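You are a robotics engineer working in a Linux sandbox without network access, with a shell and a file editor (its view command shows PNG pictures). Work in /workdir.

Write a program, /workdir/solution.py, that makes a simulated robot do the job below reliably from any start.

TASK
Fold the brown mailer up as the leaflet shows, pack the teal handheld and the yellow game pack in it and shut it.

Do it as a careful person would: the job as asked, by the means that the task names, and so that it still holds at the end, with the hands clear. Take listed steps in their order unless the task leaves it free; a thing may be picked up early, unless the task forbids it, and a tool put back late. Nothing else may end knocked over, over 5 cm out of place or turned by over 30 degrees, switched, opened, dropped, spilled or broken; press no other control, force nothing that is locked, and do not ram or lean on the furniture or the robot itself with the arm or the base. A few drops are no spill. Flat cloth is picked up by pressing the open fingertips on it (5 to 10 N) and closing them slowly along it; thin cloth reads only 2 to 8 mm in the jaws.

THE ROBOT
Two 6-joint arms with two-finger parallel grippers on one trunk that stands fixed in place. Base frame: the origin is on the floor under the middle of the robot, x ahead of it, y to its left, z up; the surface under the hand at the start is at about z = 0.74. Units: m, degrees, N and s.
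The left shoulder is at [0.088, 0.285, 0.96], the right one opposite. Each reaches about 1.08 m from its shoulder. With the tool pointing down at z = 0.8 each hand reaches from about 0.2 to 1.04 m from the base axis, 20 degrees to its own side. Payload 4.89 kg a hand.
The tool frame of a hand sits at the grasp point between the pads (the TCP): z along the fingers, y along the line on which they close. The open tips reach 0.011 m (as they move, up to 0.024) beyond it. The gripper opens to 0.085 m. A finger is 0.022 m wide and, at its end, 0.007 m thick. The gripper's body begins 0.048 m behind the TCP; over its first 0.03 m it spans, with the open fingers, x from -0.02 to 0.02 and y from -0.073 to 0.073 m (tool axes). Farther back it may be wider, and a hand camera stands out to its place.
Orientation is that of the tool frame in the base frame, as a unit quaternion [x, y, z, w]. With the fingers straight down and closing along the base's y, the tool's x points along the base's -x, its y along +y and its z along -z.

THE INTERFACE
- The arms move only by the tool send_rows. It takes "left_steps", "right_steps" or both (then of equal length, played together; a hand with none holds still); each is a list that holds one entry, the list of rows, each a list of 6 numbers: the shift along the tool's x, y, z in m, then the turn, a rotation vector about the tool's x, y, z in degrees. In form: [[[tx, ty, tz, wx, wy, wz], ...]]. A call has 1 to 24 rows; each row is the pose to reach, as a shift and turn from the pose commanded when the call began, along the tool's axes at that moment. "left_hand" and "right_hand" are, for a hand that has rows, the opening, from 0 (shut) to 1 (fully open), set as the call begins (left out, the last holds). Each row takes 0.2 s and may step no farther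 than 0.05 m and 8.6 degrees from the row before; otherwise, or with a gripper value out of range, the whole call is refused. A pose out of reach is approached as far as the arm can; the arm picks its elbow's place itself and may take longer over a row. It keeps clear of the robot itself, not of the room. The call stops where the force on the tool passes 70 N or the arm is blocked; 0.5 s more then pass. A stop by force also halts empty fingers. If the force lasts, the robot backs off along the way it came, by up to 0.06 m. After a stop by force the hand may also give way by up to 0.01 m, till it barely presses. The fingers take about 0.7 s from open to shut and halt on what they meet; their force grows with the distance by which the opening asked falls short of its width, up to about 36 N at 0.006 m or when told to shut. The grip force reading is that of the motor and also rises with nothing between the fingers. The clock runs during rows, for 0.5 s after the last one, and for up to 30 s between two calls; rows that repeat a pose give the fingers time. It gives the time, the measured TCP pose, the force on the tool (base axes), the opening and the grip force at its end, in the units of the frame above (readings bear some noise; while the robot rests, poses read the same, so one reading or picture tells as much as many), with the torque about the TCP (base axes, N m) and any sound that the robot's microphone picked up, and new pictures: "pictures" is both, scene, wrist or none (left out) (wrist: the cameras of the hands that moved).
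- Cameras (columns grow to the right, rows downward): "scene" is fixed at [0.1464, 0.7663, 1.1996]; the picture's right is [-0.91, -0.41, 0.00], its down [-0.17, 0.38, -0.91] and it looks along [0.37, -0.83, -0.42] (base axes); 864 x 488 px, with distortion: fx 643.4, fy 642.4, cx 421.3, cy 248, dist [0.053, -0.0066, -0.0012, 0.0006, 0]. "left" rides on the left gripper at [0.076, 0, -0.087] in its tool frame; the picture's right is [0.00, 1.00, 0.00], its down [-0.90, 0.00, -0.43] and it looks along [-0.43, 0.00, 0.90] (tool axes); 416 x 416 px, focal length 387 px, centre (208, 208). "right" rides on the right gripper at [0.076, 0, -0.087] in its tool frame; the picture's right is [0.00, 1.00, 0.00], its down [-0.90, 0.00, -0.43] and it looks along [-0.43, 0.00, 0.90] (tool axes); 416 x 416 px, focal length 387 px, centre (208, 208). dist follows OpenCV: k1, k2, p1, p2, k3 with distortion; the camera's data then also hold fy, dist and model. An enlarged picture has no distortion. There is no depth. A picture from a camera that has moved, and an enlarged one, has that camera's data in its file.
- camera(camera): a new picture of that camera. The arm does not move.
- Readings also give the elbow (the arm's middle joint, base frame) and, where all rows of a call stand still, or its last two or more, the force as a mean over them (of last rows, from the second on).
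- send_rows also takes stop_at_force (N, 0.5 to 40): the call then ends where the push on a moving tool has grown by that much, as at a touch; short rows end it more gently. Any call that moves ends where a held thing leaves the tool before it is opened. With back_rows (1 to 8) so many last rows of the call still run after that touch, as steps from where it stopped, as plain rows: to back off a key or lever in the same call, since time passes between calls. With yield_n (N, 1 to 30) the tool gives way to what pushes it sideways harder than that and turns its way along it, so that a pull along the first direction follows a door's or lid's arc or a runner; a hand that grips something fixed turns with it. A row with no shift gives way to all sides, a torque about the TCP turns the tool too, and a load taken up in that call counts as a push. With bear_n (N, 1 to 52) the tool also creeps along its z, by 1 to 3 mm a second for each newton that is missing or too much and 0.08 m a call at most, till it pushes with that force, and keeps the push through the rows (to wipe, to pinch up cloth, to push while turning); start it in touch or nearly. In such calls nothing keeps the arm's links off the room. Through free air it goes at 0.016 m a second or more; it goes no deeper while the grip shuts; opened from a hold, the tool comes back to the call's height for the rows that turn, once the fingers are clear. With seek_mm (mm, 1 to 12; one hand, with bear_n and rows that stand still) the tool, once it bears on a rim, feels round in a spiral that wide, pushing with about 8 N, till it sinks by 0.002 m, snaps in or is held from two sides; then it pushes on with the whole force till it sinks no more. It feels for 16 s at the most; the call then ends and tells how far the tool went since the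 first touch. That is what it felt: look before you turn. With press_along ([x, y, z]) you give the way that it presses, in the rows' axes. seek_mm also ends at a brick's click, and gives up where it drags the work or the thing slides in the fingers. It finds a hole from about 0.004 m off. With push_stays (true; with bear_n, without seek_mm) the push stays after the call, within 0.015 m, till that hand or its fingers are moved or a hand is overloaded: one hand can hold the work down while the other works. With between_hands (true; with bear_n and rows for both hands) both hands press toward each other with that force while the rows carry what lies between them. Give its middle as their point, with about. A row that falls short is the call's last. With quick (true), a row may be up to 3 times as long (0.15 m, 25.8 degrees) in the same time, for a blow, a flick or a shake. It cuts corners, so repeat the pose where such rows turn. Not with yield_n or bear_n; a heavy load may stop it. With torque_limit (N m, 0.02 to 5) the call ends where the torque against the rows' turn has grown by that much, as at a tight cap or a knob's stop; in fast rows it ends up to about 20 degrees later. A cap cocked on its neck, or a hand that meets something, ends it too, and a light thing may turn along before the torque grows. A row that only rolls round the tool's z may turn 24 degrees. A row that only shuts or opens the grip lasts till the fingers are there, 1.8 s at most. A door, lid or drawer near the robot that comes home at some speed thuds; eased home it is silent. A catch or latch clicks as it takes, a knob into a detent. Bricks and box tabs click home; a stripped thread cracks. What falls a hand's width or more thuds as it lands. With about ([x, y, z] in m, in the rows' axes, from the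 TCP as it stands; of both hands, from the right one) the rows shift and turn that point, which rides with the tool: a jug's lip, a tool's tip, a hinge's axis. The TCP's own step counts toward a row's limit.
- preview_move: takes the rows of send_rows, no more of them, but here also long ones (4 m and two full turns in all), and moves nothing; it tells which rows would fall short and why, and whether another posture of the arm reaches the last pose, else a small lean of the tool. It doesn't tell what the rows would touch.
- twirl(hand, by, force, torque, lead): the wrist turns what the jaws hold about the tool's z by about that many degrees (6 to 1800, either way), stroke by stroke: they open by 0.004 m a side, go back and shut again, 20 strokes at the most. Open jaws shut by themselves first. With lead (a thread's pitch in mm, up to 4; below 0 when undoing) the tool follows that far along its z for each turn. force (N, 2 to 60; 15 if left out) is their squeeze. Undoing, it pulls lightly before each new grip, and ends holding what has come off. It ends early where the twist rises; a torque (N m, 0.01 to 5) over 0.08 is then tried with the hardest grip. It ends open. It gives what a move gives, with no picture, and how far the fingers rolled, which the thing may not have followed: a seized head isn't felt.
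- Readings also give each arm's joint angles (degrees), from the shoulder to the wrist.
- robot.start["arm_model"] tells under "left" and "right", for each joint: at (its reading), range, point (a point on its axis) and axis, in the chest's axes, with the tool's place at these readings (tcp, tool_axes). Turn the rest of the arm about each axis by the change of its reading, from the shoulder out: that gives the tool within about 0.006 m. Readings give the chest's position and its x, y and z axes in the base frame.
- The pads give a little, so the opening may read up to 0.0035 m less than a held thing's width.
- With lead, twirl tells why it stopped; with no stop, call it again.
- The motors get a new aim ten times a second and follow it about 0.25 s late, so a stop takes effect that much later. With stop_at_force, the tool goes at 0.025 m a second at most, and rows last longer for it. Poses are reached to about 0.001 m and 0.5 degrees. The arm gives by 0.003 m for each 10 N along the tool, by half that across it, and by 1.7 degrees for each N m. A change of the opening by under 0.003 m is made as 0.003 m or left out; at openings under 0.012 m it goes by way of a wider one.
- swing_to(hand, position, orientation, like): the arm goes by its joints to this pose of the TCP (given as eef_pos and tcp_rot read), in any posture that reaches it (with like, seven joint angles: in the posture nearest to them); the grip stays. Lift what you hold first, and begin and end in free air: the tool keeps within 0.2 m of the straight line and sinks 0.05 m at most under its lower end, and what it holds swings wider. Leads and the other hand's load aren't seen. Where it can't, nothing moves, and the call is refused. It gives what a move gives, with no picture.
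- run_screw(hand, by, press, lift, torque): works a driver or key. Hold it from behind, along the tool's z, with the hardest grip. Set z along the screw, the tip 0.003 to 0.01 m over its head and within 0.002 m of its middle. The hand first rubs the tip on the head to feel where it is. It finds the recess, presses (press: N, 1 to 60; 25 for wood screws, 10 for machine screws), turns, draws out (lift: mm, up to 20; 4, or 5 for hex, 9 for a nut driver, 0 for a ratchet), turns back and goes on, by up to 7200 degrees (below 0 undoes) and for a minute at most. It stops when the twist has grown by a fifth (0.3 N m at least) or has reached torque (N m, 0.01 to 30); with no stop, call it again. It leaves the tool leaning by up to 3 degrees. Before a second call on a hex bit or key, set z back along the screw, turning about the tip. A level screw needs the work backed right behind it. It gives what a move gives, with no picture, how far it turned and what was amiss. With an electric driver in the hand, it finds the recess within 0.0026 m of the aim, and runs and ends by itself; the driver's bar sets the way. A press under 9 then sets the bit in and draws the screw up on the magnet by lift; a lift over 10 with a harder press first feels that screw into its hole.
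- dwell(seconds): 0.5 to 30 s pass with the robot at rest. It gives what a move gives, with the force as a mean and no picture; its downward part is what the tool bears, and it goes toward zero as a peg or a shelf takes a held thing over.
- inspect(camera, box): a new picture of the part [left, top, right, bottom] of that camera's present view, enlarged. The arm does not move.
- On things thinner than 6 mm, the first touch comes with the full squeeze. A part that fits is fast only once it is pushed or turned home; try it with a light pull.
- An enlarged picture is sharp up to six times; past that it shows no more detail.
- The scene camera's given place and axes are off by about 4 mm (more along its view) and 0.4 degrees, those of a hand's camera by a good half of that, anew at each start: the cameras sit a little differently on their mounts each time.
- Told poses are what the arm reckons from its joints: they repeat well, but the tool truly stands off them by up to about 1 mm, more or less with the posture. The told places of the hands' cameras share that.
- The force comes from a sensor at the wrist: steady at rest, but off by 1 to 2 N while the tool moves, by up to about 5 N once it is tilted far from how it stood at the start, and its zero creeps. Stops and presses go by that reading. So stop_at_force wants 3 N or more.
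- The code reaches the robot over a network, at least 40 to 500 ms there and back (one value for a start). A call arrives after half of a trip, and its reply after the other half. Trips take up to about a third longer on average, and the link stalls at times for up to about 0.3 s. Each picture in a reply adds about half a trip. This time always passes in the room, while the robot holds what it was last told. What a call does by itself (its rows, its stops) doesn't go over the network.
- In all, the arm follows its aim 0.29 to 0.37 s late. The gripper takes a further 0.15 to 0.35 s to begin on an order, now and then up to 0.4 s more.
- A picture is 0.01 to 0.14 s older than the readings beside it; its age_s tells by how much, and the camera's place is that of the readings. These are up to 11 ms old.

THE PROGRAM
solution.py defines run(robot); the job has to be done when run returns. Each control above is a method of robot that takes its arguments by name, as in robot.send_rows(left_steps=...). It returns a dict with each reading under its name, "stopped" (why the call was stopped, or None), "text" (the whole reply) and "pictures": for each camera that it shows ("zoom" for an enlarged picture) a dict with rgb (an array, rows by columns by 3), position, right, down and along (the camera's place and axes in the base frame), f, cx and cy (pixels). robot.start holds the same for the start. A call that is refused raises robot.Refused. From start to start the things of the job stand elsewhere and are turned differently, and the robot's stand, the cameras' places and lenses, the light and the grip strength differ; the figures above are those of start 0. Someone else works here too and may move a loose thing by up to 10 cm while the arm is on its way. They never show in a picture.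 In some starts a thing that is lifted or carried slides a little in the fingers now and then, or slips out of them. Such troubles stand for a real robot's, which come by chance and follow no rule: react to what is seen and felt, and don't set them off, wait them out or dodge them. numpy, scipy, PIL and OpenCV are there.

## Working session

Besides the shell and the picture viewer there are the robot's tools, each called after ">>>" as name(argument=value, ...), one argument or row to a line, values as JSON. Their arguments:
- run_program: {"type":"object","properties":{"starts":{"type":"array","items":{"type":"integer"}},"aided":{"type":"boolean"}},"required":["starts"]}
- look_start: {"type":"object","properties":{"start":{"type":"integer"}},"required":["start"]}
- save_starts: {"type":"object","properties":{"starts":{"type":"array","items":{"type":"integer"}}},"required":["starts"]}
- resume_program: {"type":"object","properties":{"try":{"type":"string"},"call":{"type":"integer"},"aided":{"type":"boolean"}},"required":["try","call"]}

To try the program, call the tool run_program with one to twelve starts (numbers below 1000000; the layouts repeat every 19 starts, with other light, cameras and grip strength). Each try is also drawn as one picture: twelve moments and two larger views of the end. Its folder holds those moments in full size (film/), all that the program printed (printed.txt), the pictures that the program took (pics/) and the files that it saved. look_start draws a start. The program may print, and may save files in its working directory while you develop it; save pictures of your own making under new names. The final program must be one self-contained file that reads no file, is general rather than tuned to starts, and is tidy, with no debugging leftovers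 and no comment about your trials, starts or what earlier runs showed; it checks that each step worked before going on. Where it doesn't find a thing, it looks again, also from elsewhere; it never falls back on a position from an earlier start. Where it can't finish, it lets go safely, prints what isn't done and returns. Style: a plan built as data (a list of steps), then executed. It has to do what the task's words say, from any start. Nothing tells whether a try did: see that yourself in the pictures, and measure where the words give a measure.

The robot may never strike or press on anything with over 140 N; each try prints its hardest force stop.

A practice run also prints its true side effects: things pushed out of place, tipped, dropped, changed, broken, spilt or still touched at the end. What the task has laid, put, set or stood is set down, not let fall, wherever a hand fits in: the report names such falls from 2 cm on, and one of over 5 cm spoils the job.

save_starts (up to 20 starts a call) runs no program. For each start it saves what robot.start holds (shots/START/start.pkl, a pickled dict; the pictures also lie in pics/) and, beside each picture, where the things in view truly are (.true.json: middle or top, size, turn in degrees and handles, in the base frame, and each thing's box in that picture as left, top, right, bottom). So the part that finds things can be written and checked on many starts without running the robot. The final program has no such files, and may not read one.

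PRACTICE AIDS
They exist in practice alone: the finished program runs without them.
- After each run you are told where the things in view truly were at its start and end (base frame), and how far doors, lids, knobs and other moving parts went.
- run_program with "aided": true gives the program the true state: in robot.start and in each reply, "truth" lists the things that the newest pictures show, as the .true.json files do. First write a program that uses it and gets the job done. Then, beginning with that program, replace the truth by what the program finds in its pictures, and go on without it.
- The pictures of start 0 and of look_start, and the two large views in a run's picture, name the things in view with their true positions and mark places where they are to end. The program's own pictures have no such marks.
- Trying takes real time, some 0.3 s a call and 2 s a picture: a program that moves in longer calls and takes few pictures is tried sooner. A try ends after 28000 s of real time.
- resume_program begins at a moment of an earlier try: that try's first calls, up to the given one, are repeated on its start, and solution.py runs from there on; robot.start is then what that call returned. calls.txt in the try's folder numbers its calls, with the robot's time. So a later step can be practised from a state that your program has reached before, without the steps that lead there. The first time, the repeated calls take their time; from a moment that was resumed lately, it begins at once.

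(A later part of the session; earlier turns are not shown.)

View /workdir/tmp/ends077.png

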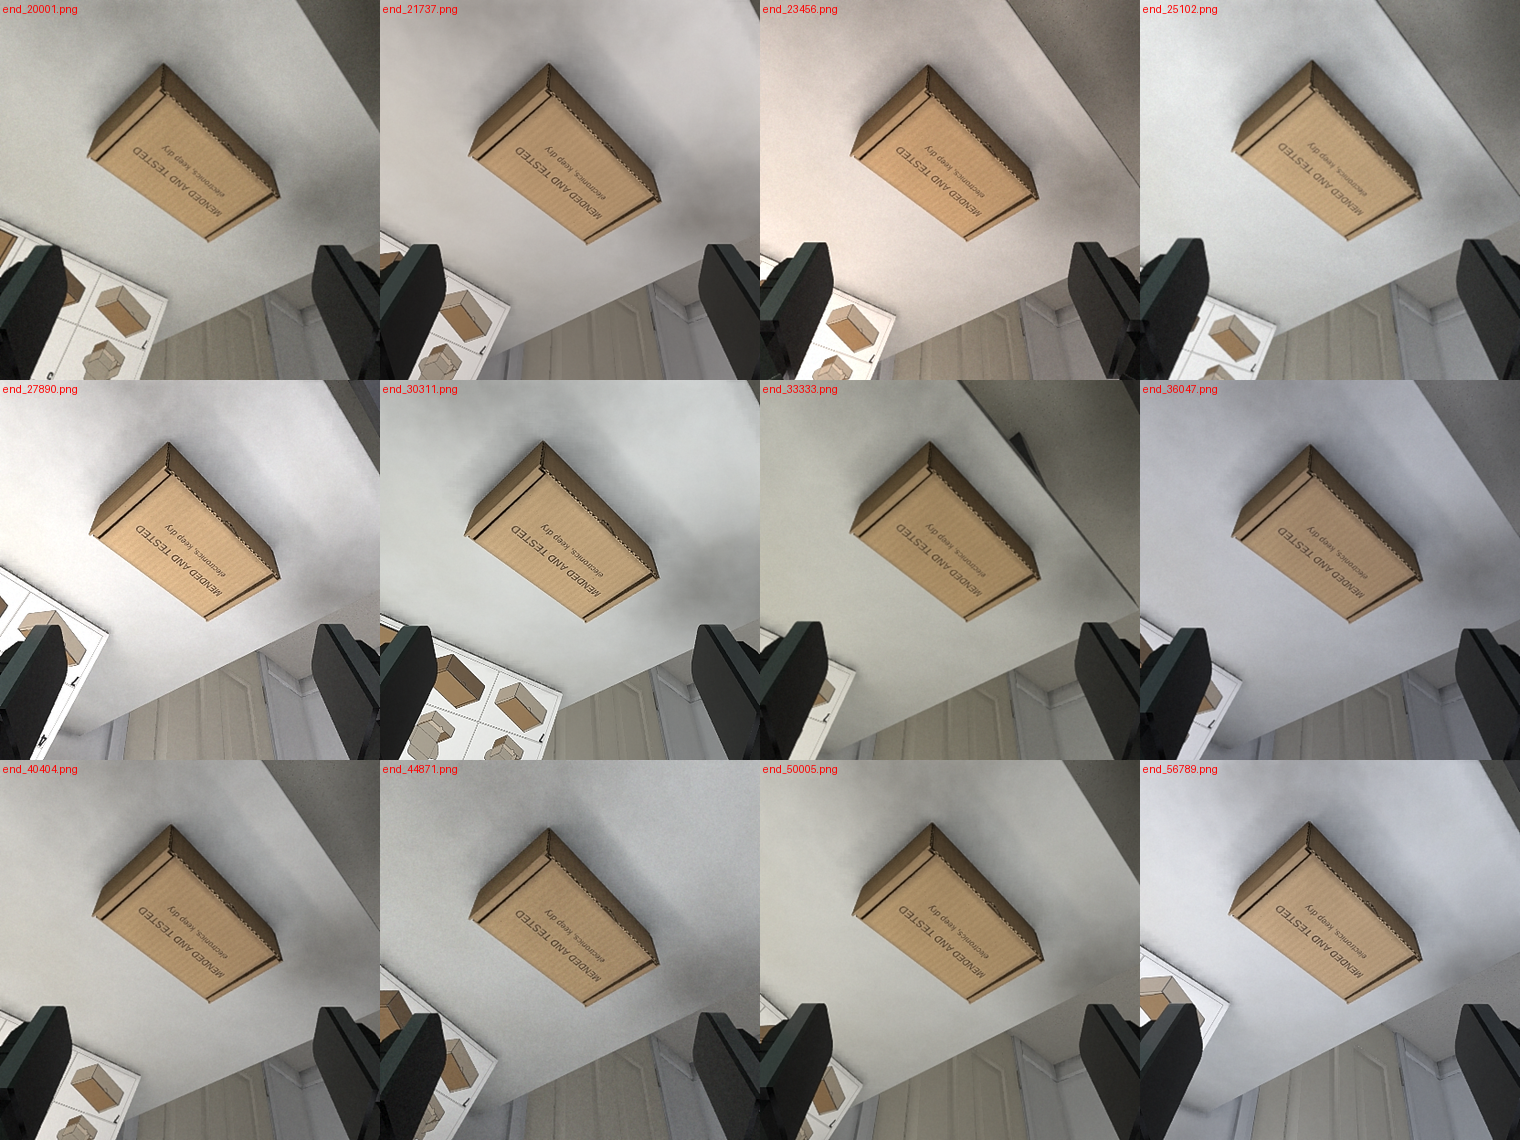

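View /workdir/tmp/slip30311.png

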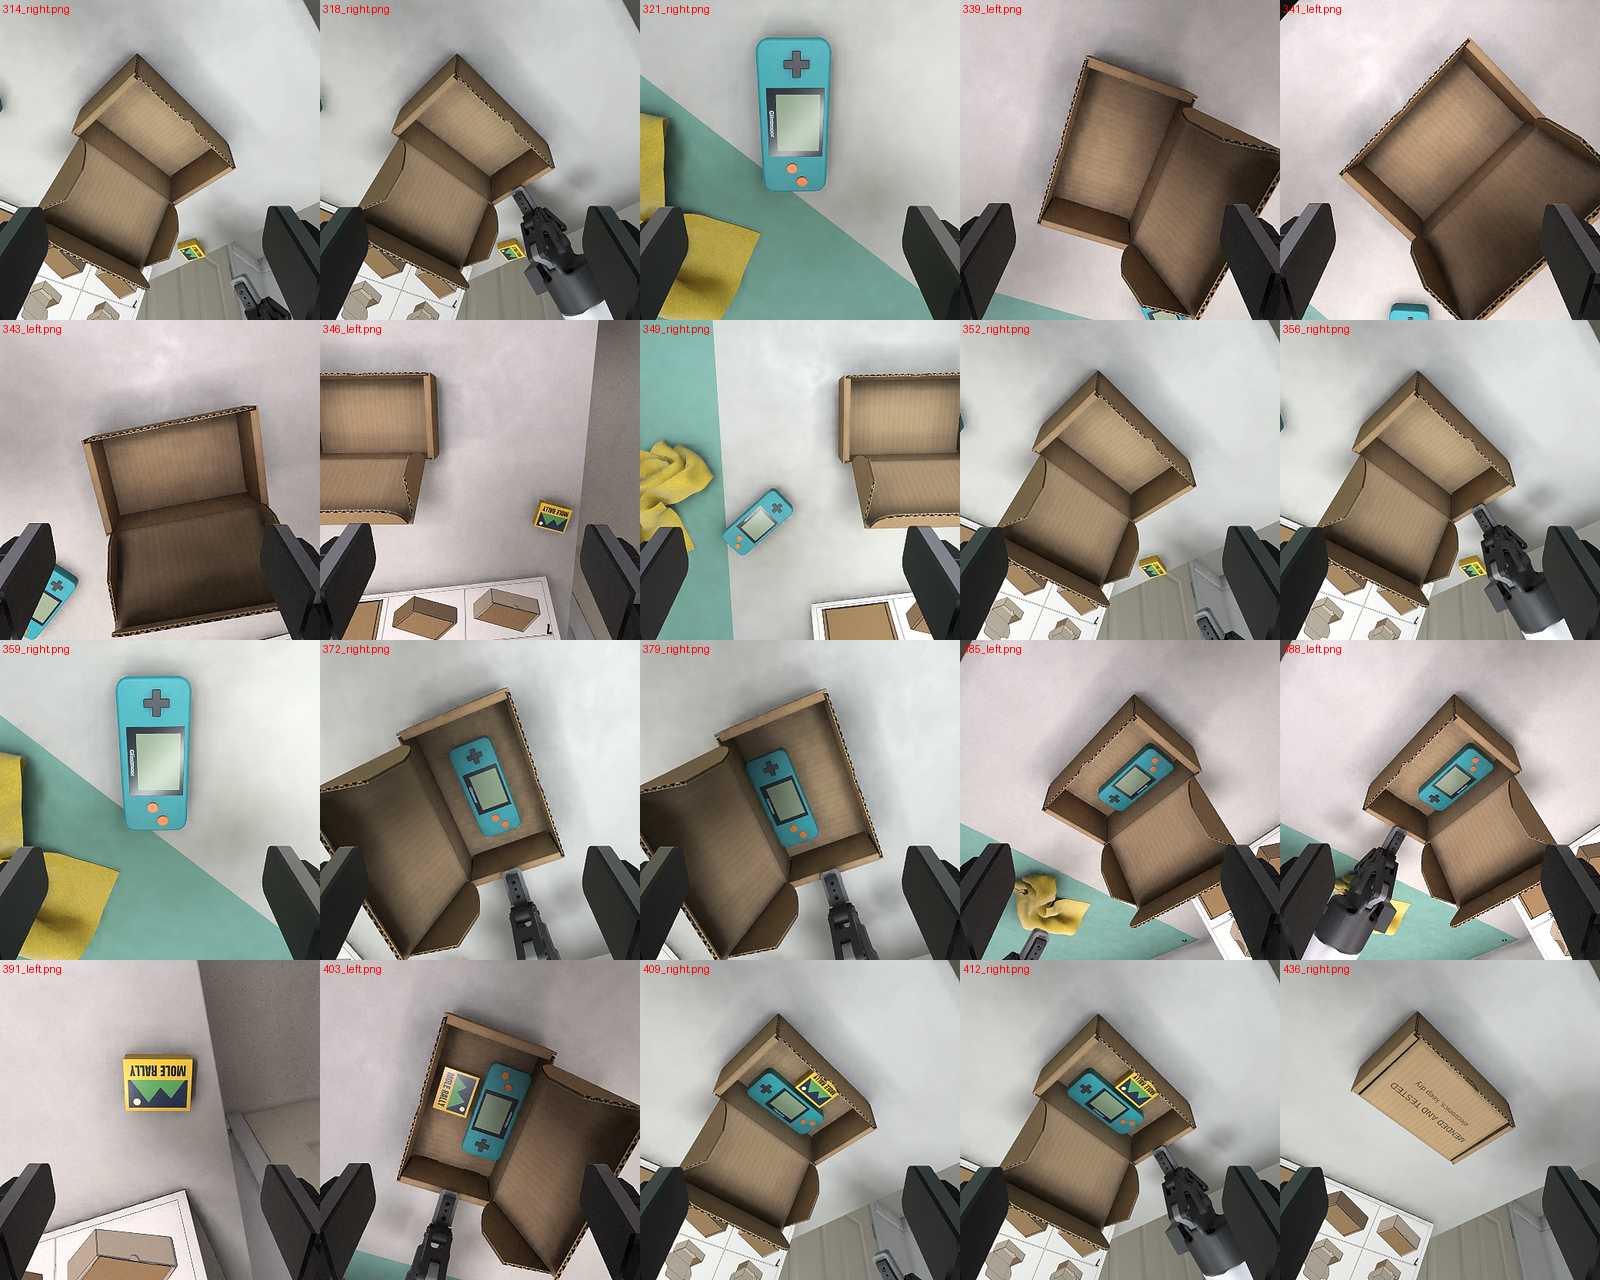

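>>> run_program(
  starts=[190000,285002,380005,475008,570011,665014,760015,855018],
)

```text
start 190000: the program ran to its end; ended at 876 s after 386 calls; force stops 0; side effects: none; picture: runs/078_start190000/film.png
truly, at the start (base frame, m): brown mailer middle [0.431, 0.077, 0.741], turned -95.0 degrees; teal handheld middle [0.582, -0.201, 0.749], turned -124.0 degrees; brown mailer inside top [0.435, 0.076, 0.743], turned -95.0 degrees; yellow game pack middle [0.631, 0.272, 0.748], turned 87.0 degrees; brown mailer right back ear middle [0.505, -0.048, 0.741], turned to 0.0 degrees (shut 90.0, open 0.0); brown mailer right lid wing middle [0.592, -0.045, 0.741], turned to 0.0 degrees (shut 90.0, open 0.0); brown mailer right inner wall middle [0.414, -0.113, 0.741], turned to 0.0 degrees (shut 90.0, open 0.0); brown mailer right wall top middle [0.417, -0.081, 0.741], turned to 0.0 degrees (shut 90.0, open 0.0); brown mailer right outer wall middle [0.42, -0.048, 0.741], turned to -0.0 degrees (shut 90.0, open 0.0); brown mailer lid middle [0.601, 0.061, 0.741], turned to -0.0 degrees (shut 90.0, open 0.0); brown mailer back wall middle [0.517, 0.069, 0.741], turned to -0.0 degrees (shut 90.0, open 0.0); brown mailer right front ear middle [0.336, -0.032, 0.741], turned to -0.0 degrees (shut 90.0, open 0.0); yellow cloth middle [0.69, -0.364, 0.756], its own corners [[0.665, -0.295, 0.741], [0.614, -0.378, 0.741], [0.744, -0.483, 0.741], [0.784, -0.305, 0.741]], 34% lying open; brown mailer tuck flap middle [0.681, 0.054, 0.741], turned to -0.0 degrees (shut 90.0, open 0.0); brown mailer left inner wall middle [0.448, 0.267, 0.741], turned to 0.0 degrees (shut 90.0, open 0.0); brown mailer left lid wing middle [0.611, 0.167, 0.741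], turned to 0.0 degrees (shut 90.0, open 0.0)
truly, at the end (base frame, m): brown mailer middle [0.448, 0.028, 0.741], turned -90.0 degrees; teal handheld middle [0.476, 0.028, 0.752], turned -90.0 degrees; brown mailer inside top [0.452, 0.028, 0.743], turned -90.0 degrees; yellow game pack middle [0.424, 0.041, 0.751], turned 90.0 degrees; brown mailer right wall top middle [0.448, -0.065, 0.8], turned to 90.9 degrees (shut 90.0, open 0.0); brown mailer left wall top middle [0.448, 0.121, 0.8], turned to 93.4 degrees (shut 90.0, open 0.0); brown mailer right front ear middle [0.416, -0.064, 0.77], turned to 89.5 degrees (shut 90.0, open 0.0); brown mailer right lid wing middle [0.449, -0.054, 0.777], turned to 95.8 degrees (shut 90.0, open 0.0); brown mailer left lid wing middle [0.448, 0.11, 0.777], turned to 96.8 degrees (shut 90.0, open 0.0); brown mailer lid middle [0.448, 0.028, 0.798], turned to 91.5 degrees (shut 90.0, open 0.0); brown mailer right outer wall middle [0.448, -0.068, 0.771], turned to 89.5 degrees (shut 90.0, open 0.0); brown mailer right inner wall middle [0.448, -0.061, 0.771], turned to 88.4 degrees (shut 90.0, open 0.0); brown mailer left outer wall middle [0.448, 0.124, 0.771], turned to 89.5 degrees (shut 90.0, open 0.0); brown mailer left inner wall middle [0.448, 0.117, 0.771], turned to 85.9 degrees (shut 90.0, open 0.0); brown mailer front wall middle [0.391, 0.028, 0.771], turned to 89.3 degrees (shut 90.0, open 0.0); brown mailer tuck flap middle [0.394, 0.028, 0.77], turned to 88.1 degrees (shut 90.0, open 0.0)
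truly, parts that move: brown mailer right back ear turns from 90 (shut) to 0 (open) degrees: 0 at the start, -54.3 to 149.2 on the way, 89.5 at the end; brown mailer right lid wing turns from 90 (shut) to 0 (open) degrees: 0 at the start, 0 to 165 on the way, 95.8 at the end; brown mailer right inner wall turns from 90 (shut) to 0 (open) degrees: 0 at the start, 0 to 130.8 on the way, 88.4 at the end; brown mailer right wall top turns from 90 (shut) to 0 (open) degrees: 0 at the start, -0.2 to 93.2 on the way, 90.9 at the end; brown mailer right outer wall turns from 90 (shut) to 0 (open) degrees: -0 at the start, -0.1 to 90.5 on the way, 89.5 at the end; brown mailer lid turns from 90 (shut) to 0 (open) degrees: -0 at the start, -55.7 to 91.5 on the way, 91.5 at the end; brown mailer back wall turns from 90 (shut) to 0 (open) degrees: -0 at the start, -0 to 153.7 on the way, 90.9 at the end; brown mailer right front ear turns from 90 (shut) to 0 (open) degrees: -0 at the start, -40 to 151.4 on the way, 89.5 at the end
Trying to pack the handheld: stopped in row 4 (right hand): the held thing left the tool; the commanded pose is now the measured one
The mailer is folded, packed and shut.

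start 285002: the program ran to its end; ended at 784 s after 374 calls; force stops 0; side effects: none; picture: runs/078_start285002/film.png
truly, at the start (base frame, m): brown mailer middle [0.509, -0.121, 0.741], turned 131.0 degrees; teal handheld middle [0.65, -0.34, 0.749], turned 50.0 degrees; brown mailer inside top [0.506, -0.123, 0.743], turned 131.0 degrees; yellow game pack middle [0.494, 0.152, 0.748], turned -14.0 degrees; yellow cloth middle [0.64, -0.513, 0.756], its own corners [[0.615, -0.445, 0.741], [0.564, -0.528, 0.741], [0.694, -0.633, 0.741], [0.734, -0.455, 0.741]], 34% lying open; brown mailer right front ear middle [0.496, 0.024, 0.741], turned to -0.0 degrees (shut 90.0, open 0.0); brown mailer right wall top middle [0.405, -0.001, 0.741], turned to 0.0 degrees (shut 90.0, open 0.0); brown mailer right inner wall middle [0.384, 0.023, 0.741], turned to 0.0 degrees (shut 90.0, open 0.0); brown mailer right outer wall middle [0.426, -0.026, 0.741], turned to -0.0 degrees (shut 90.0, open 0.0); brown mailer front wall middle [0.573, -0.064, 0.741], turned to 0.0 degrees (shut 90.0, open 0.0); brown mailer left inner wall middle [0.634, -0.265, 0.741], turned to 0.0 degrees (shut 90.0, open 0.0); brown mailer left lid wing middle [0.449, -0.313, 0.741], turned to 0.0 degrees (shut 90.0, open 0.0); brown mailer left back ear middle [0.522, -0.265, 0.741], turned to 0.0 degrees (shut 90.0, open 0.0); brown mailer left wall top middle [0.613, -0.24, 0.741], turned to 0.0 degrees (shut 90.0, open 0.0); brown mailer left outer wall middle [0.591, -0.215, 0.741], turned to -0.0 degrees (shut 90.0, open 0.0); brown mailer right back ear middle [0.368, -0.087, 0.741], turned to 0.0 degrees (shut 90.0, open 0.0)
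truly, at the end (base frame, m): brown mailer middle [0.493, -0.032, 0.741], turned -90.0 degrees; teal handheld middle [0.522, -0.031, 0.752], turned 90.0 degrees; brown mailer inside top [0.497, -0.032, 0.743], turned -90.0 degrees; yellow game pack middle [0.469, -0.017, 0.751], turned 90.0 degrees; brown mailer right wall top middle [0.494, -0.124, 0.801], turned to 88.4 degrees (shut 90.0, open 0.0); brown mailer left wall top middle [0.492, 0.061, 0.8], turned to 91.1 degrees (shut 90.0, open 0.0); brown mailer right front ear middle [0.462, -0.125, 0.77], turned to 89.5 degrees (shut 90.0, open 0.0); brown mailer right lid wing middle [0.494, -0.114, 0.777], turned to 96.7 degrees (shut 90.0, open 0.0); brown mailer left lid wing middle [0.493, 0.051, 0.777], turned to 95.3 degrees (shut 90.0, open 0.0); brown mailer lid middle [0.494, -0.032, 0.798], turned to 91.3 degrees (shut 90.0, open 0.0); brown mailer right outer wall middle [0.494, -0.128, 0.771], turned to 89.5 degrees (shut 90.0, open 0.0); brown mailer right inner wall middle [0.494, -0.121, 0.772], turned to 90.9 degrees (shut 90.0, open 0.0); brown mailer left outer wall middle [0.492, 0.064, 0.771], turned to 89.5 degrees (shut 90.0, open 0.0); brown mailer left inner wall middle [0.492, 0.057, 0.771], turned to 88.2 degrees (shut 90.0, open 0.0); brown mailer front wall middle [0.436, -0.032, 0.771], turned to 89.3 degrees (shut 90.0, open 0.0); brown mailer tuck flap middle [0.439, -0.032, 0.77], turned to 88.2 degrees (shut 90.0, open 0.0)
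truly, parts that move: brown mailer right front ear turns from 90 (shut) to 0 (open) degrees: -0 at the start, -41.5 to 150.8 on the way, 89.5 at the end; brown mailer right wall top turns from 90 (shut) to 0 (open) degrees: 0 at the start, -0.6 to 90.9 on the way, 88.4 at the end; brown mailer right inner wall turns from 90 (shut) to 0 (open) degrees: 0 at the start, 0 to 130.9 on the way, 90.9 at the end; brown mailer right outer wall turns from 90 (shut) to 0 (open) degrees: -0 at the start, -0 to 90.5 on the way, 89.5 at the end; brown mailer front wall turns from 90 (shut) to 0 (open) degrees: 0 at the start, 0 to 150.1 on the way, 89.3 at the end; brown mailer left inner wall turns from 90 (shut) to 0 (open) degrees: 0 at the start, 0 to 140.3 on the way, 88.2 at the end; brown mailer left lid wing turns from 90 (shut) to 0 (open) degrees: 0 at the start, 0 to 165.3 on the way, 95.3 at the end; brown mailer left back ear turns from 90 (shut) to 0 (open) degrees: 0 at the start, -52.5 to 154.9 on the way, 89.5 at the end
The mailer is folded, packed and shut.

start 380005: the program ran to its end; ended at 766 s after 368 calls; force stops 0; side effects: none; picture: runs/078_start380005/film.png
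truly, at the start (base frame, m): brown mailer middle [0.368, 0.016, 0.741], turned -101.0 degrees; teal handheld middle [0.352, -0.268, 0.749], turned -179.0 degrees; brown mailer inside top [0.372, 0.015, 0.743], turned -101.0 degrees; yellow game pack middle [0.556, 0.242, 0.748], turned -100.0 degrees; brown mailer left lid wing middle [0.557, 0.086, 0.741], turned to 0.0 degrees (shut 90.0, open 0.0); brown mailer left back ear middle [0.474, 0.114, 0.741], turned to 0.0 degrees (shut 90.0, open 0.0); brown mailer left inner wall middle [0.406, 0.203, 0.741], turned to 0.0 degrees (shut 90.0, open 0.0); mailer leaflet middle [0.777, -0.074, 0.873], turned -81.0 degrees; brown mailer right lid wing middle [0.515, -0.122, 0.741], turned to 0.0 degrees (shut 90.0, open 0.0); brown mailer left wall top middle [0.399, 0.171, 0.741], turned to 0.0 degrees (shut 90.0, open 0.0); brown mailer left outer wall middle [0.393, 0.139, 0.741], turned to -0.0 degrees (shut 90.0, open 0.0); brown mailer lid middle [0.535, -0.018, 0.741], turned to -0.0 degrees (shut 90.0, open 0.0); brown mailer tuck flap middle [0.614, -0.034, 0.741], turned to -0.0 degrees (shut 90.0, open 0.0); folded orange t-shirt middle [0.835, -0.067, 1.3], turned -91.0 degrees; brown mailer right back ear middle [0.428, -0.116, 0.741], turned to 0.0 degrees (shut 90.0, open 0.0); folded orange t-shirt middle [0.835, -0.072, 1.321], turned -89.0 degrees
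truly, at the end (base frame, m): brown mailer middle [0.417, 0.021, 0.741], turned -89.0 degrees; teal handheld middle [0.446, 0.018, 0.752], turned -89.0 degrees; brown mailer inside top [0.421, 0.021, 0.743], turned -89.0 degrees; yellow game pack middle [0.394, 0.035, 0.751], turned -89.0 degrees; brown mailer right wall top middle [0.418, -0.072, 0.8], turned to 92.4 degrees (shut 90.0, open 0.0); brown mailer left wall top middle [0.416, 0.114, 0.8], turned to 93.3 degrees (shut 90.0, open 0.0); brown mailer right front ear middle [0.386, -0.072, 0.77], turned to 89.5 degrees (shut 90.0, open 0.0); brown mailer right lid wing middle [0.419, -0.061, 0.777], turned to 96.0 degrees (shut 90.0, open 0.0); brown mailer left lid wing middle [0.417, 0.103, 0.777], turned to 95.5 degrees (shut 90.0, open 0.0); brown mailer lid middle [0.418, 0.021, 0.798], turned to 91.3 degrees (shut 90.0, open 0.0); brown mailer right outer wall middle [0.418, -0.075, 0.771], turned to 89.5 degrees (shut 90.0, open 0.0); brown mailer right inner wall middle [0.418, -0.068, 0.771], turned to 86.9 degrees (shut 90.0, open 0.0); brown mailer left outer wall middle [0.416, 0.117, 0.771], turned to 89.5 degrees (shut 90.0, open 0.0); brown mailer left inner wall middle [0.416, 0.11, 0.771], turned to 86.0 degrees (shut 90.0, open 0.0); brown mailer front wall middle [0.36, 0.02, 0.771], turned to 89.3 degrees (shut 90.0, open 0.0); brown mailer tuck flap middle [0.363, 0.02, 0.77], turned to 88.3 degrees (shut 90.0, open 0.0)
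truly, parts that move: brown mailer left lid wing turns from 90 (shut) to 0 (open) degrees: 0 at the start, 0 to 165.6 on the way, 95.5 at the end; brown mailer left back ear turns from 90 (shut) to 0 (open) degrees: 0 at the start, -51.8 to 159.5 on the way, 89.5 at the end; brown mailer left inner wall turns from 90 (shut) to 0 (open) degrees: 0 at the start, 0 to 139.5 on the way, 86 at the end; brown mailer right lid wing turns from 90 (shut) to 0 (open) degrees: 0 at the start, 0 to 168.6 on the way, 96 at the end; brown mailer left wall top turns from 90 (shut) to 0 (open) degrees: 0 at the start, 0 to 94.6 on the way, 93.3 at the end; brown mailer left outer wall turns from 90 (shut) to 0 (open) degrees: -0 at the start, -0 to 90.5 on the way, 89.5 at the end; brown mailer lid turns from 90 (shut) to 0 (open) degrees: -0 at the start, -55.7 to 91.3 on the way, 91.3 at the end; brown mailer tuck flap turns from 90 (shut) to 0 (open) degrees: -0 at the start, -13.1 to 119.7 on the way, 88.3 at the end
Trying to lift the lid's edge: the crease 'lid' rests at only -2 degrees
The mailer is folded, packed and shut.

start 475008: the program ran to its end; ended at 758 s after 352 calls; force stops 0; side effects: none; picture: runs/078_start475008/film.png
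truly, at the start (base frame, m): brown mailer middle [0.336, -0.041, 0.741], turned -54.0 degrees; teal handheld middle [0.535, -0.207, 0.749], turned -121.0 degrees; brown mailer inside top [0.339, -0.038, 0.743], turned -54.0 degrees; yellow game pack middle [0.552, 0.238, 0.748], turned 55.0 degrees; yellow cloth middle [0.54, -0.414, 0.756], its own corners [[0.515, -0.345, 0.741], [0.464, -0.428, 0.741], [0.594, -0.533, 0.741], [0.634, -0.355, 0.741]], 34% lying open; brown mailer right inner wall middle [0.449, -0.194, 0.741], turned to 0.0 degrees (shut 90.0, open 0.0); mailer leaflet middle [0.808, -0.04, 0.873], turned -105.0 degrees; brown mailer right wall top middle [0.43, -0.168, 0.741], turned to 0.0 degrees (shut 90.0, open 0.0); brown mailer tuck flap middle [0.538, 0.108, 0.741], turned to -0.0 degrees (shut 90.0, open 0.0); brown mailer right back ear middle [0.474, -0.085, 0.741], turned to 0.0 degrees (shut 90.0, open 0.0); brown mailer right outer wall middle [0.41, -0.142, 0.741], turned to -0.0 degrees (shut 90.0, open 0.0); brown mailer right lid wing middle [0.537, -0.025, 0.741], turned to 0.0 degrees (shut 90.0, open 0.0); brown mailer lid middle [0.473, 0.06, 0.741], turned to -0.0 degrees (shut 90.0, open 0.0); brown mailer left lid wing middle [0.411, 0.146, 0.741], turned to 0.0 degrees (shut 90.0, open 0.0); brown mailer right front ear middle [0.337, -0.185, 0.741], turned to -0.0 degrees (shut 90.0, open 0.0); folded orange t-shirt middle [0.835, -0.067, 1.3], turned -91.0 degrees
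truly, at the end (base frame, m): brown mailer middle [0.419, 0.018, 0.741], turned -90.0 degrees; teal handheld middle [0.448, 0.017, 0.752], turned -90.0 degrees; brown mailer inside top [0.423, 0.018, 0.743], turned -90.0 degrees; yellow game pack middle [0.395, 0.031, 0.751], turned 89.0 degrees; brown mailer right wall top middle [0.419, -0.075, 0.8], turned to 92.3 degrees (shut 90.0, open 0.0); brown mailer left wall top middle [0.42, 0.111, 0.8], turned to 93.7 degrees (shut 90.0, open 0.0); brown mailer right front ear middle [0.387, -0.075, 0.77], turned to 89.5 degrees (shut 90.0, open 0.0); brown mailer right lid wing middle [0.419, -0.065, 0.777], turned to 93.3 degrees (shut 90.0, open 0.0); brown mailer left lid wing middle [0.42, 0.1, 0.777], turned to 96.8 degrees (shut 90.0, open 0.0); brown mailer lid middle [0.42, 0.018, 0.798], turned to 91.5 degrees (shut 90.0, open 0.0); brown mailer right outer wall middle [0.419, -0.078, 0.771], turned to 89.5 degrees (shut 90.0, open 0.0); brown mailer left outer wall middle [0.42, 0.114, 0.771], turned to 89.5 degrees (shut 90.0, open 0.0); brown mailer right inner wall middle [0.419, -0.071, 0.771], turned to 87.0 degrees (shut 90.0, open 0.0); brown mailer left inner wall middle [0.42, 0.107, 0.771], turned to 85.6 degrees (shut 90.0, open 0.0); brown mailer front wall middle [0.362, 0.018, 0.771], turned to 89.3 degrees (shut 90.0, open 0.0); brown mailer tuck flap middle [0.365, 0.018, 0.77], turned to 88.0 degrees (shut 90.0, open 0.0)
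truly, parts that move: brown mailer right inner wall turns from 90 (shut) to 0 (open) degrees: 0 at the start, 0 to 131.6 on the way, 87 at the end; brown mailer right wall top turns from 90 (shut) to 0 (open) degrees: 0 at the start, -1.2 to 94.2 on the way, 92.3 at the end; brown mailer tuck flap turns from 90 (shut) to 0 (open) degrees: -0 at the start, -13.2 to 118.3 on the way, 88 at the end; brown mailer right back ear turns from 90 (shut) to 0 (open) degrees: 0 at the start, -56.4 to 150.8 on the way, 89.5 at the end; brown mailer right outer wall turns from 90 (shut) to 0 (open) degrees: -0 at the start, -0 to 90.5 on the way, 89.5 at the end; brown mailer right lid wing turns from 90 (shut) to 0 (open) degrees: 0 at the start, 0 to 163.4 on the way, 93.3 at the end; brown mailer lid turns from 90 (shut) to 0 (open) degrees: -0 at the start, -55.6 to 91.5 on the way, 91.5 at the end; brown mailer left lid wing turns from 90 (shut) to 0 (open) degrees: 0 at the start, 0 to 168.5 on the way, 96.8 at the end
The mailer is folded, packed and shut.

start 570011: the program ran to its end; ended at 862 s after 368 calls; force stops 0; side effects: none; picture: runs/078_start570011/film.png
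truly, at the start (base frame, m): brown mailer middle [0.475, -0.056, 0.741], turned -106.0 degrees; teal handheld middle [0.457, -0.325, 0.749], turned -146.0 degrees; brown mailer inside top [0.479, -0.057, 0.743], turned -106.0 degrees; yellow game pack middle [0.687, 0.175, 0.748], turned -161.0 degrees; yellow cloth middle [0.64, -0.464, 0.756], its own corners [[0.615, -0.395, 0.741], [0.564, -0.478, 0.741], [0.694, -0.583, 0.741], [0.734, -0.405, 0.741]], 34% lying open; brown mailer left inner wall middle [0.528, 0.127, 0.741], turned to 0.0 degrees (shut 90.0, open 0.0); brown mailer right lid wing middle [0.61, -0.205, 0.741], turned to 0.0 degrees (shut 90.0, open 0.0); brown mailer left wall top middle [0.519, 0.096, 0.741], turned to 0.0 degrees (shut 90.0, open 0.0); brown mailer left back ear middle [0.589, 0.034, 0.741], turned to 0.0 degrees (shut 90.0, open 0.0); brown mailer left outer wall middle [0.51, 0.065, 0.741], turned to -0.0 degrees (shut 90.0, open 0.0); brown mailer left lid wing middle [0.669, -0.001, 0.741], turned to 0.0 degrees (shut 90.0, open 0.0); brown mailer right back ear middle [0.524, -0.192, 0.741], turned to 0.0 degrees (shut 90.0, open 0.0); brown mailer tuck flap middle [0.716, -0.125, 0.741], turned to -0.0 degrees (shut 90.0, open 0.0); brown mailer right inner wall middle [0.422, -0.239, 0.741], turned to 0.0 degrees (shut 90.0, open 0.0); brown mailer left front ear middle [0.426, 0.081, 0.741], turned to -0.0 degrees (shut 90.0, open 0.0); mailer leaflet middle [0.879, -0.108, 0.873], turned -99.0 degrees
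truly, at the end (base frame, m): brown mailer middle [0.48, 0.0, 0.741], turned -89.0 degrees; teal handheld middle [0.509, -0.001, 0.752], turned -89.0 degrees; brown mailer inside top [0.484, 0.0, 0.743], turned -89.0 degrees; yellow game pack middle [0.456, 0.013, 0.751], turned -89.0 degrees; brown mailer left wall top middle [0.478, 0.092, 0.8], turned to 92.8 degrees (shut 90.0, open 0.0); brown mailer right wall top middle [0.482, -0.093, 0.8], turned to 92.4 degrees (shut 90.0, open 0.0); brown mailer right front ear middle [0.451, -0.094, 0.77], turned to 89.5 degrees (shut 90.0, open 0.0); brown mailer left lid wing middle [0.479, 0.082, 0.777], turned to 96.3 degrees (shut 90.0, open 0.0); brown mailer right lid wing middle [0.483, -0.083, 0.777], turned to 96.1 degrees (shut 90.0, open 0.0); brown mailer lid middle [0.481, 0.0, 0.798], turned to 91.4 degrees (shut 90.0, open 0.0); brown mailer left outer wall middle [0.478, 0.096, 0.771], turned to 89.5 degrees (shut 90.0, open 0.0); brown mailer left inner wall middle [0.478, 0.088, 0.771], turned to 86.5 degrees (shut 90.0, open 0.0); brown mailer right outer wall middle [0.483, -0.096, 0.771], turned to 89.5 degrees (shut 90.0, open 0.0); brown mailer right inner wall middle [0.482, -0.089, 0.771], turned to 86.9 degrees (shut 90.0, open 0.0); brown mailer front wall middle [0.423, -0.002, 0.771], turned to 89.4 degrees (shut 90.0, open 0.0); brown mailer tuck flap middle [0.426, -0.002, 0.77], turned to 88.1 degrees (shut 90.0, open 0.0)
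truly, parts that move: brown mailer left inner wall turns from 90 (shut) to 0 (open) degrees: 0 at the start, 0 to 139.8 on the way, 86.5 at the end; brown mailer right lid wing turns from 90 (shut) to 0 (open) degrees: 0 at the start, 0 to 166.9 on the way, 96.1 at the end; brown mailer left wall top turns from 90 (shut) to 0 (open) degrees: 0 at the start, 0 to 94.5 on the way, 92.8 at the end; brown mailer left back ear turns from 90 (shut) to 0 (open) degrees: 0 at the start, -50.8 to 161.1 on the way, 89.5 at the end; brown mailer left outer wall turns from 90 (shut) to 0 (open) degrees: -0 at the start, -0.1 to 90.5 on the way, 89.5 at the end; brown mailer left lid wing turns from 90 (shut) to 0 (open) degrees: 0 at the start, 0 to 170.1 on the way, 96.3 at the end; brown mailer right back ear turns from 90 (shut) to 0 (open) degrees: 0 at the start, -50.8 to 151.7 on the way, 89.5 at the end; brown mailer tuck flap turns from 90 (shut) to 0 (open) degrees: -0 at the start, -13.5 to 121.9 on the way, 88.1 at the end
The mailer is folded, packed and shut.

start 665014: the program ran to its end; ended at 729 s after 353 calls; force stops 0; side effects: none; picture: runs/078_start665014/film.png
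truly, at the start (base frame, m): brown mailer middle [0.326, -0.036, 0.741], turned -95.0 degrees; teal handheld middle [0.498, -0.307, 0.749], turned -24.0 degrees; brown mailer inside top [0.33, -0.036, 0.743], turned -95.0 degrees; yellow game pack middle [0.59, 0.147, 0.748], turned 130.0 degrees; brown mailer left lid wing middle [0.506, 0.054, 0.741], turned to 0.0 degrees (shut 90.0, open 0.0); brown mailer left back ear middle [0.421, 0.073, 0.741], turned to 0.0 degrees (shut 90.0, open 0.0); brown mailer right lid wing middle [0.487, -0.157, 0.741], turned to 0.0 degrees (shut 90.0, open 0.0); brown mailer right back ear middle [0.399, -0.161, 0.741], turned to 0.0 degrees (shut 90.0, open 0.0); brown mailer lid middle [0.495, -0.052, 0.741], turned to -0.0 degrees (shut 90.0, open 0.0); brown mailer tuck flap middle [0.576, -0.059, 0.741], turned to -0.0 degrees (shut 90.0, open 0.0); yellow cloth middle [0.54, -0.464, 0.756], its own corners [[0.515, -0.395, 0.741], [0.464, -0.478, 0.741], [0.594, -0.583, 0.741], [0.634, -0.405, 0.741]], 34% lying open; brown mailer left inner wall middle [0.343, 0.154, 0.741], turned to 0.0 degrees (shut 90.0, open 0.0); brown mailer right inner wall middle [0.308, -0.226, 0.741], turned to 0.0 degrees (shut 90.0, open 0.0); brown mailer left wall top middle [0.34, 0.122, 0.741], turned to 0.0 degrees (shut 90.0, open 0.0); brown mailer left outer wall middle [0.337, 0.089, 0.741], turned to -0.0 degrees (shut 90.0, open 0.0); brown mailer right wall top middle [0.311, -0.194, 0.741], turned to 0.0 degrees (shut 90.0, open 0.0)
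truly, at the end (base frame, m): brown mailer middle [0.419, -0.032, 0.741], turned -91.0 degrees; teal handheld middle [0.448, -0.035, 0.752], turned 89.0 degrees; brown mailer inside top [0.423, -0.032, 0.743], turned -91.0 degrees; yellow game pack middle [0.397, -0.019, 0.751], turned 89.0 degrees; brown mailer right wall top middle [0.418, -0.125, 0.8], turned to 91.4 degrees (shut 90.0, open 0.0); brown mailer left wall top middle [0.42, 0.061, 0.8], turned to 93.0 degrees (shut 90.0, open 0.0); brown mailer right front ear middle [0.386, -0.124, 0.77], turned to 89.5 degrees (shut 90.0, open 0.0); brown mailer right lid wing middle [0.419, -0.114, 0.777], turned to 95.6 degrees (shut 90.0, open 0.0); brown mailer left lid wing middle [0.421, 0.05, 0.777], turned to 96.0 degrees (shut 90.0, open 0.0); brown mailer lid middle [0.42, -0.032, 0.798], turned to 91.3 degrees (shut 90.0, open 0.0); brown mailer right outer wall middle [0.418, -0.128, 0.771], turned to 89.5 degrees (shut 90.0, open 0.0); brown mailer right inner wall middle [0.418, -0.121, 0.771], turned to 87.9 degrees (shut 90.0, open 0.0); brown mailer left outer wall middle [0.42, 0.064, 0.771], turned to 89.5 degrees (shut 90.0, open 0.0); brown mailer left inner wall middle [0.42, 0.057, 0.771], turned to 86.3 degrees (shut 90.0, open 0.0); brown mailer front wall middle [0.362, -0.031, 0.771], turned to 89.3 degrees (shut 90.0, open 0.0); brown mailer tuck flap middle [0.365, -0.031, 0.77], turned to 88.2 degrees (shut 90.0, open 0.0)
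truly, parts that move: brown mailer left lid wing turns from 90 (shut) to 0 (open) degrees: 0 at the start, 0 to 166.2 on the way, 96 at the end; brown mailer left back ear turns from 90 (shut) to 0 (open) degrees: 0 at the start, -48.7 to 158.8 on the way, 89.5 at the end; brown mailer right lid wing turns from 90 (shut) to 0 (open) degrees: 0 at the start, 0 to 166.9 on the way, 95.6 at the end; brown mailer right back ear turns from 90 (shut) to 0 (open) degrees: 0 at the start, -48.7 to 150 on the way, 89.5 at the end; brown mailer lid turns from 90 (shut) to 0 (open) degrees: -0 at the start, -54.5 to 91.3 on the way, 91.3 at the end; brown mailer tuck flap turns from 90 (shut) to 0 (open) degrees: -0 at the start, -12.5 to 121.3 on the way, 88.2 at the end; brown mailer left inner wall turns from 90 (shut) to 0 (open) degrees: 0 at the start, -0.1 to 141.2 on the way, 86.3 at the end; brown mailer right inner wall turns from 90 (shut) to 0 (open) degrees: 0 at the start, 0 to 133.4 on the way, 87.9 at the end
The mailer is folded, packed and shut.

start 760015: the program ran to its end; ended at 874 s after 392 calls; force stops 0; side effects: none; picture: runs/078_start760015/film.png
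truly, at the start (base frame, m): brown mailer middle [0.354, -0.089, 0.741], turned -82.0 degrees; teal handheld middle [0.531, -0.297, 0.749], turned 35.0 degrees; brown mailer inside top [0.358, -0.089, 0.743], turned -82.0 degrees; yellow game pack middle [0.556, 0.158, 0.748], turned 111.0 degrees; yellow cloth middle [0.54, -0.464, 0.756], its own corners [[0.515, -0.395, 0.741], [0.464, -0.478, 0.741], [0.594, -0.583, 0.741], [0.634, -0.405, 0.741]], 34% lying open; brown mailer left lid wing middle [0.51, 0.039, 0.741], turned to 0.0 degrees (shut 90.0, open 0.0); brown mailer left back ear middle [0.422, 0.038, 0.741], turned to 0.0 degrees (shut 90.0, open 0.0); brown mailer tuck flap middle [0.603, -0.056, 0.741], turned to -0.0 degrees (shut 90.0, open 0.0); brown mailer lid middle [0.523, -0.067, 0.741], turned to -0.0 degrees (shut 90.0, open 0.0); brown mailer left inner wall middle [0.329, 0.1, 0.741], turned to 0.0 degrees (shut 90.0, open 0.0); brown mailer left wall top middle [0.333, 0.068, 0.741], turned to 0.0 degrees (shut 90.0, open 0.0); brown mailer back wall middle [0.439, -0.078, 0.741], turned to -0.0 degrees (shut 90.0, open 0.0); brown mailer left outer wall middle [0.337, 0.035, 0.741], turned to -0.0 degrees (shut 90.0, open 0.0); mailer leaflet middle [0.737, -0.139, 0.873], turned -92.0 degrees; brown mailer right lid wing middle [0.538, -0.172, 0.741], turned to 0.0 degrees (shut 90.0, open 0.0)
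truly, at the end (base frame, m): brown mailer middle [0.417, -0.012, 0.741], turned -90.0 degrees; teal handheld middle [0.445, -0.009, 0.752], turned 90.0 degrees; brown mailer inside top [0.421, -0.012, 0.743], turned -90.0 degrees; yellow game pack middle [0.392, 0.003, 0.751], turned 89.0 degrees; brown mailer right wall top middle [0.417, -0.105, 0.801], turned to 89.9 degrees (shut 90.0, open 0.0); brown mailer left wall top middle [0.416, 0.081, 0.8], turned to 91.3 degrees (shut 90.0, open 0.0); brown mailer right front ear middle [0.385, -0.105, 0.77], turned to 89.5 degrees (shut 90.0, open 0.0); brown mailer right lid wing middle [0.417, -0.094, 0.777], turned to 95.6 degrees (shut 90.0, open 0.0); brown mailer left lid wing middle [0.417, 0.071, 0.777], turned to 95.0 degrees (shut 90.0, open 0.0); brown mailer lid middle [0.417, -0.012, 0.798], turned to 91.2 degrees (shut 90.0, open 0.0); brown mailer right outer wall middle [0.417, -0.108, 0.771], turned to 89.5 degrees (shut 90.0, open 0.0); brown mailer left outer wall middle [0.416, 0.084, 0.771], turned to 89.5 degrees (shut 90.0, open 0.0); brown mailer right inner wall middle [0.417, -0.101, 0.772], turned to 89.4 degrees (shut 90.0, open 0.0); brown mailer left inner wall middle [0.416, 0.077, 0.771], turned to 88.0 degrees (shut 90.0, open 0.0); brown mailer front wall middle [0.36, -0.012, 0.771], turned to 89.2 degrees (shut 90.0, open 0.0); brown mailer tuck flap middle [0.363, -0.012, 0.77], turned to 88.4 degrees (shut 90.0, open 0.0)
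truly, parts that move: brown mailer left lid wing turns from 90 (shut) to 0 (open) degrees: 0 at the start, 0 to 165.1 on the way, 95 at the end; brown mailer left back ear turns from 90 (shut) to 0 (open) degrees: 0 at the start, -57.7 to 157.1 on the way, 89.5 at the end; brown mailer tuck flap turns from 90 (shut) to 0 (open) degrees: -0 at the start, -14.4 to 118.1 on the way, 88.4 at the end; brown mailer lid turns from 90 (shut) to 0 (open) degrees: -0 at the start, -56 to 91.2 on the way, 91.2 at the end; brown mailer left inner wall turns from 90 (shut) to 0 (open) degrees: 0 at the start, 0 to 139.1 on the way, 88 at the end; brown mailer left wall top turns from 90 (shut) to 0 (open) degrees: 0 at the start, -0.1 to 94.6 on the way, 91.3 at the end; brown mailer back wall turns from 90 (shut) to 0 (open) degrees: -0 at the start, -0 to 154.7 on the way, 91.2 at the end; brown mailer left outer wall turns from 90 (shut) to 0 (open) degrees: -0 at the start, -0 to 90.5 on the way, 89.5 at the end
Trying to lift the lid's edge: something lies where the finger has to go
The mailer is folded, packed and shut.

start 855018: the program ran to its end; ended at 770 s after 361 calls; force stops 0; side effects: none; picture: runs/078_start855018/film.png
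truly, at the start (base frame, m): brown mailer middle [0.35, -0.087, 0.741], turned -87.0 degrees; teal handheld middle [0.605, -0.336, 0.749], turned -22.0 degrees; brown mailer inside top [0.354, -0.087, 0.743], turned -87.0 degrees; yellow game pack middle [0.676, 0.059, 0.748], turned 57.0 degrees; yellow cloth middle [0.59, -0.513, 0.756], its own corners [[0.565, -0.445, 0.741], [0.514, -0.528, 0.741], [0.644, -0.633, 0.741], [0.684, -0.455, 0.741]], 34% lying open; brown mailer left lid wing middle [0.515, 0.029, 0.741], turned to 0.0 degrees (shut 90.0, open 0.0); brown mailer left back ear middle [0.427, 0.035, 0.741], turned to 0.0 degrees (shut 90.0, open 0.0); brown mailer tuck flap middle [0.601, -0.072, 0.741], turned to -0.0 degrees (shut 90.0, open 0.0); brown mailer lid middle [0.52, -0.077, 0.741], turned to -0.0 degrees (shut 90.0, open 0.0); brown mailer back wall middle [0.436, -0.082, 0.741], turned to -0.0 degrees (shut 90.0, open 0.0); brown mailer left wall top middle [0.34, 0.071, 0.741], turned to 0.0 degrees (shut 90.0, open 0.0); brown mailer left outer wall middle [0.342, 0.038, 0.741], turned to -0.0 degrees (shut 90.0, open 0.0); brown mailer left inner wall middle [0.339, 0.103, 0.741], turned to 0.0 degrees (shut 90.0, open 0.0); mailer leaflet middle [0.855, -0.032, 0.873], turned -96.0 degrees; brown mailer right inner wall middle [0.361, -0.278, 0.741], turned to 0.0 degrees (shut 90.0, open 0.0); brown mailer right lid wing middle [0.527, -0.183, 0.741], turned to 0.0 degrees (shut 90.0, open 0.0)
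truly, at the end (base frame, m): brown mailer middle [0.41, -0.033, 0.741], turned -90.0 degrees; teal handheld middle [0.438, -0.035, 0.752], turned 90.0 degrees; brown mailer inside top [0.414, -0.033, 0.743], turned -90.0 degrees; yellow game pack middle [0.387, -0.019, 0.751], turned 90.0 degrees; brown mailer left wall top middle [0.409, 0.059, 0.8], turned to 92.7 degrees (shut 90.0, open 0.0); brown mailer right wall top middle [0.41, -0.126, 0.8], turned to 92.5 degrees (shut 90.0, open 0.0); brown mailer right front ear middle [0.378, -0.126, 0.77], turned to 89.5 degrees (shut 90.0, open 0.0); brown mailer left front ear middle [0.377, 0.059, 0.77], turned to 89.5 degrees (shut 90.0, open 0.0); brown mailer left lid wing middle [0.41, 0.049, 0.777], turned to 95.6 degrees (shut 90.0, open 0.0); brown mailer right lid wing middle [0.411, -0.116, 0.777], turned to 95.8 degrees (shut 90.0, open 0.0); brown mailer lid middle [0.41, -0.033, 0.798], turned to 91.3 degrees (shut 90.0, open 0.0); brown mailer left outer wall middle [0.409, 0.063, 0.771], turned to 89.5 degrees (shut 90.0, open 0.0); brown mailer right outer wall middle [0.41, -0.129, 0.771], turned to 89.5 degrees (shut 90.0, open 0.0); brown mailer left inner wall middle [0.409, 0.056, 0.771], turned to 86.6 degrees (shut 90.0, open 0.0); brown mailer right inner wall middle [0.41, -0.122, 0.771], turned to 86.9 degrees (shut 90.0, open 0.0); brown mailer front wall middle [0.353, -0.034, 0.771], turned to 89.3 degrees (shut 90.0, open 0.0)
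truly, parts that move: brown mailer left lid wing turns from 90 (shut) to 0 (open) degrees: 0 at the start, 0 to 167.4 on the way, 95.6 at the end; brown mailer left back ear turns from 90 (shut) to 0 (open) degrees: 0 at the start, -47.6 to 160.4 on the way, 89.5 at the end; brown mailer tuck flap turns from 90 (shut) to 0 (open) degrees: -0 at the start, -15.6 to 122.5 on the way, 88.3 at the end; brown mailer lid turns from 90 (shut) to 0 (open) degrees: -0 at the start, -55 to 91.3 on the way, 91.3 at the end; brown mailer back wall turns from 90 (shut) to 0 (open) degrees: -0 at the start, -0 to 151.8 on the way, 91.1 at the end; brown mailer left wall top turns from 90 (shut) to 0 (open) degrees: 0 at the start, 0 to 94.2 on the way, 92.7 at the end; brown mailer left outer wall turns from 90 (shut) to 0 (open) degrees: -0 at the start, -0.1 to 90.5 on the way, 89.5 at the end; brown mailer left inner wall turns from 90 (shut) to 0 (open) degrees: 0 at the start, 0 to 139.6 on the way, 86.6 at the end
The mailer is folded, packed and shut.
```

```bash
cd /workdir
python3 - <<'E'
import glob, cv2, numpy as np
rows=[]
for d in sorted(glob.glob('runs/078_start*')):
    im=cv2.imread(d+'/film.png')
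    end=im[620:980,0:640]
    last=sorted(glob.glob(d+'/pics/*.png'))
    a=cv2.resize(cv2.imread(last[-2]),(240,240)); b=cv2.resize(cv2.imread(last[-1]),(240,240))
    t=np.hstack([cv2.resize(end,(426,240)),a,b]); cv2.putText(t,d.split('start')[1],(4,16),0,0.55,(0,0,255),2)
    rows.append(t)
cv2.imwrite('tmp/ends078.png',np.vstack([np.hstack(rows[i:i+2]) for i in range(0,8,2)]))
E
cmp solution.py final_074.py && echo same; grep -nE "open\(|pickle|truth|imwrite|TODO|debug|DEBUG|trial[s ]|start [0-9]" solution.py; grep -n "print(" solution.py
```

```text
same
339:                trial = {**state, name: state[name] + sign * step * (0.5 if name == "yaw" else 1)}
695:    def footprint(self, item):
700:        return (abs(self.footprint(item).mean(0)) < (EAR_U, WALL_V)).all()
704:        u, v = self.footprint(item).T
1278:        fits = job.footprint(HANDHELD)[:, 1].min() > -1 and width > (item.length + item.width) / 2
1450:            print(f"The {hand.name} hand could not get clear: {trouble}")
1461:                print(f"Trying to {step.what}: {trouble}")
1464:            print("Not done:", "; ".join(step.what for step in plan[number:]))
1467:    print("The mailer is folded, packed and shut.")
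```

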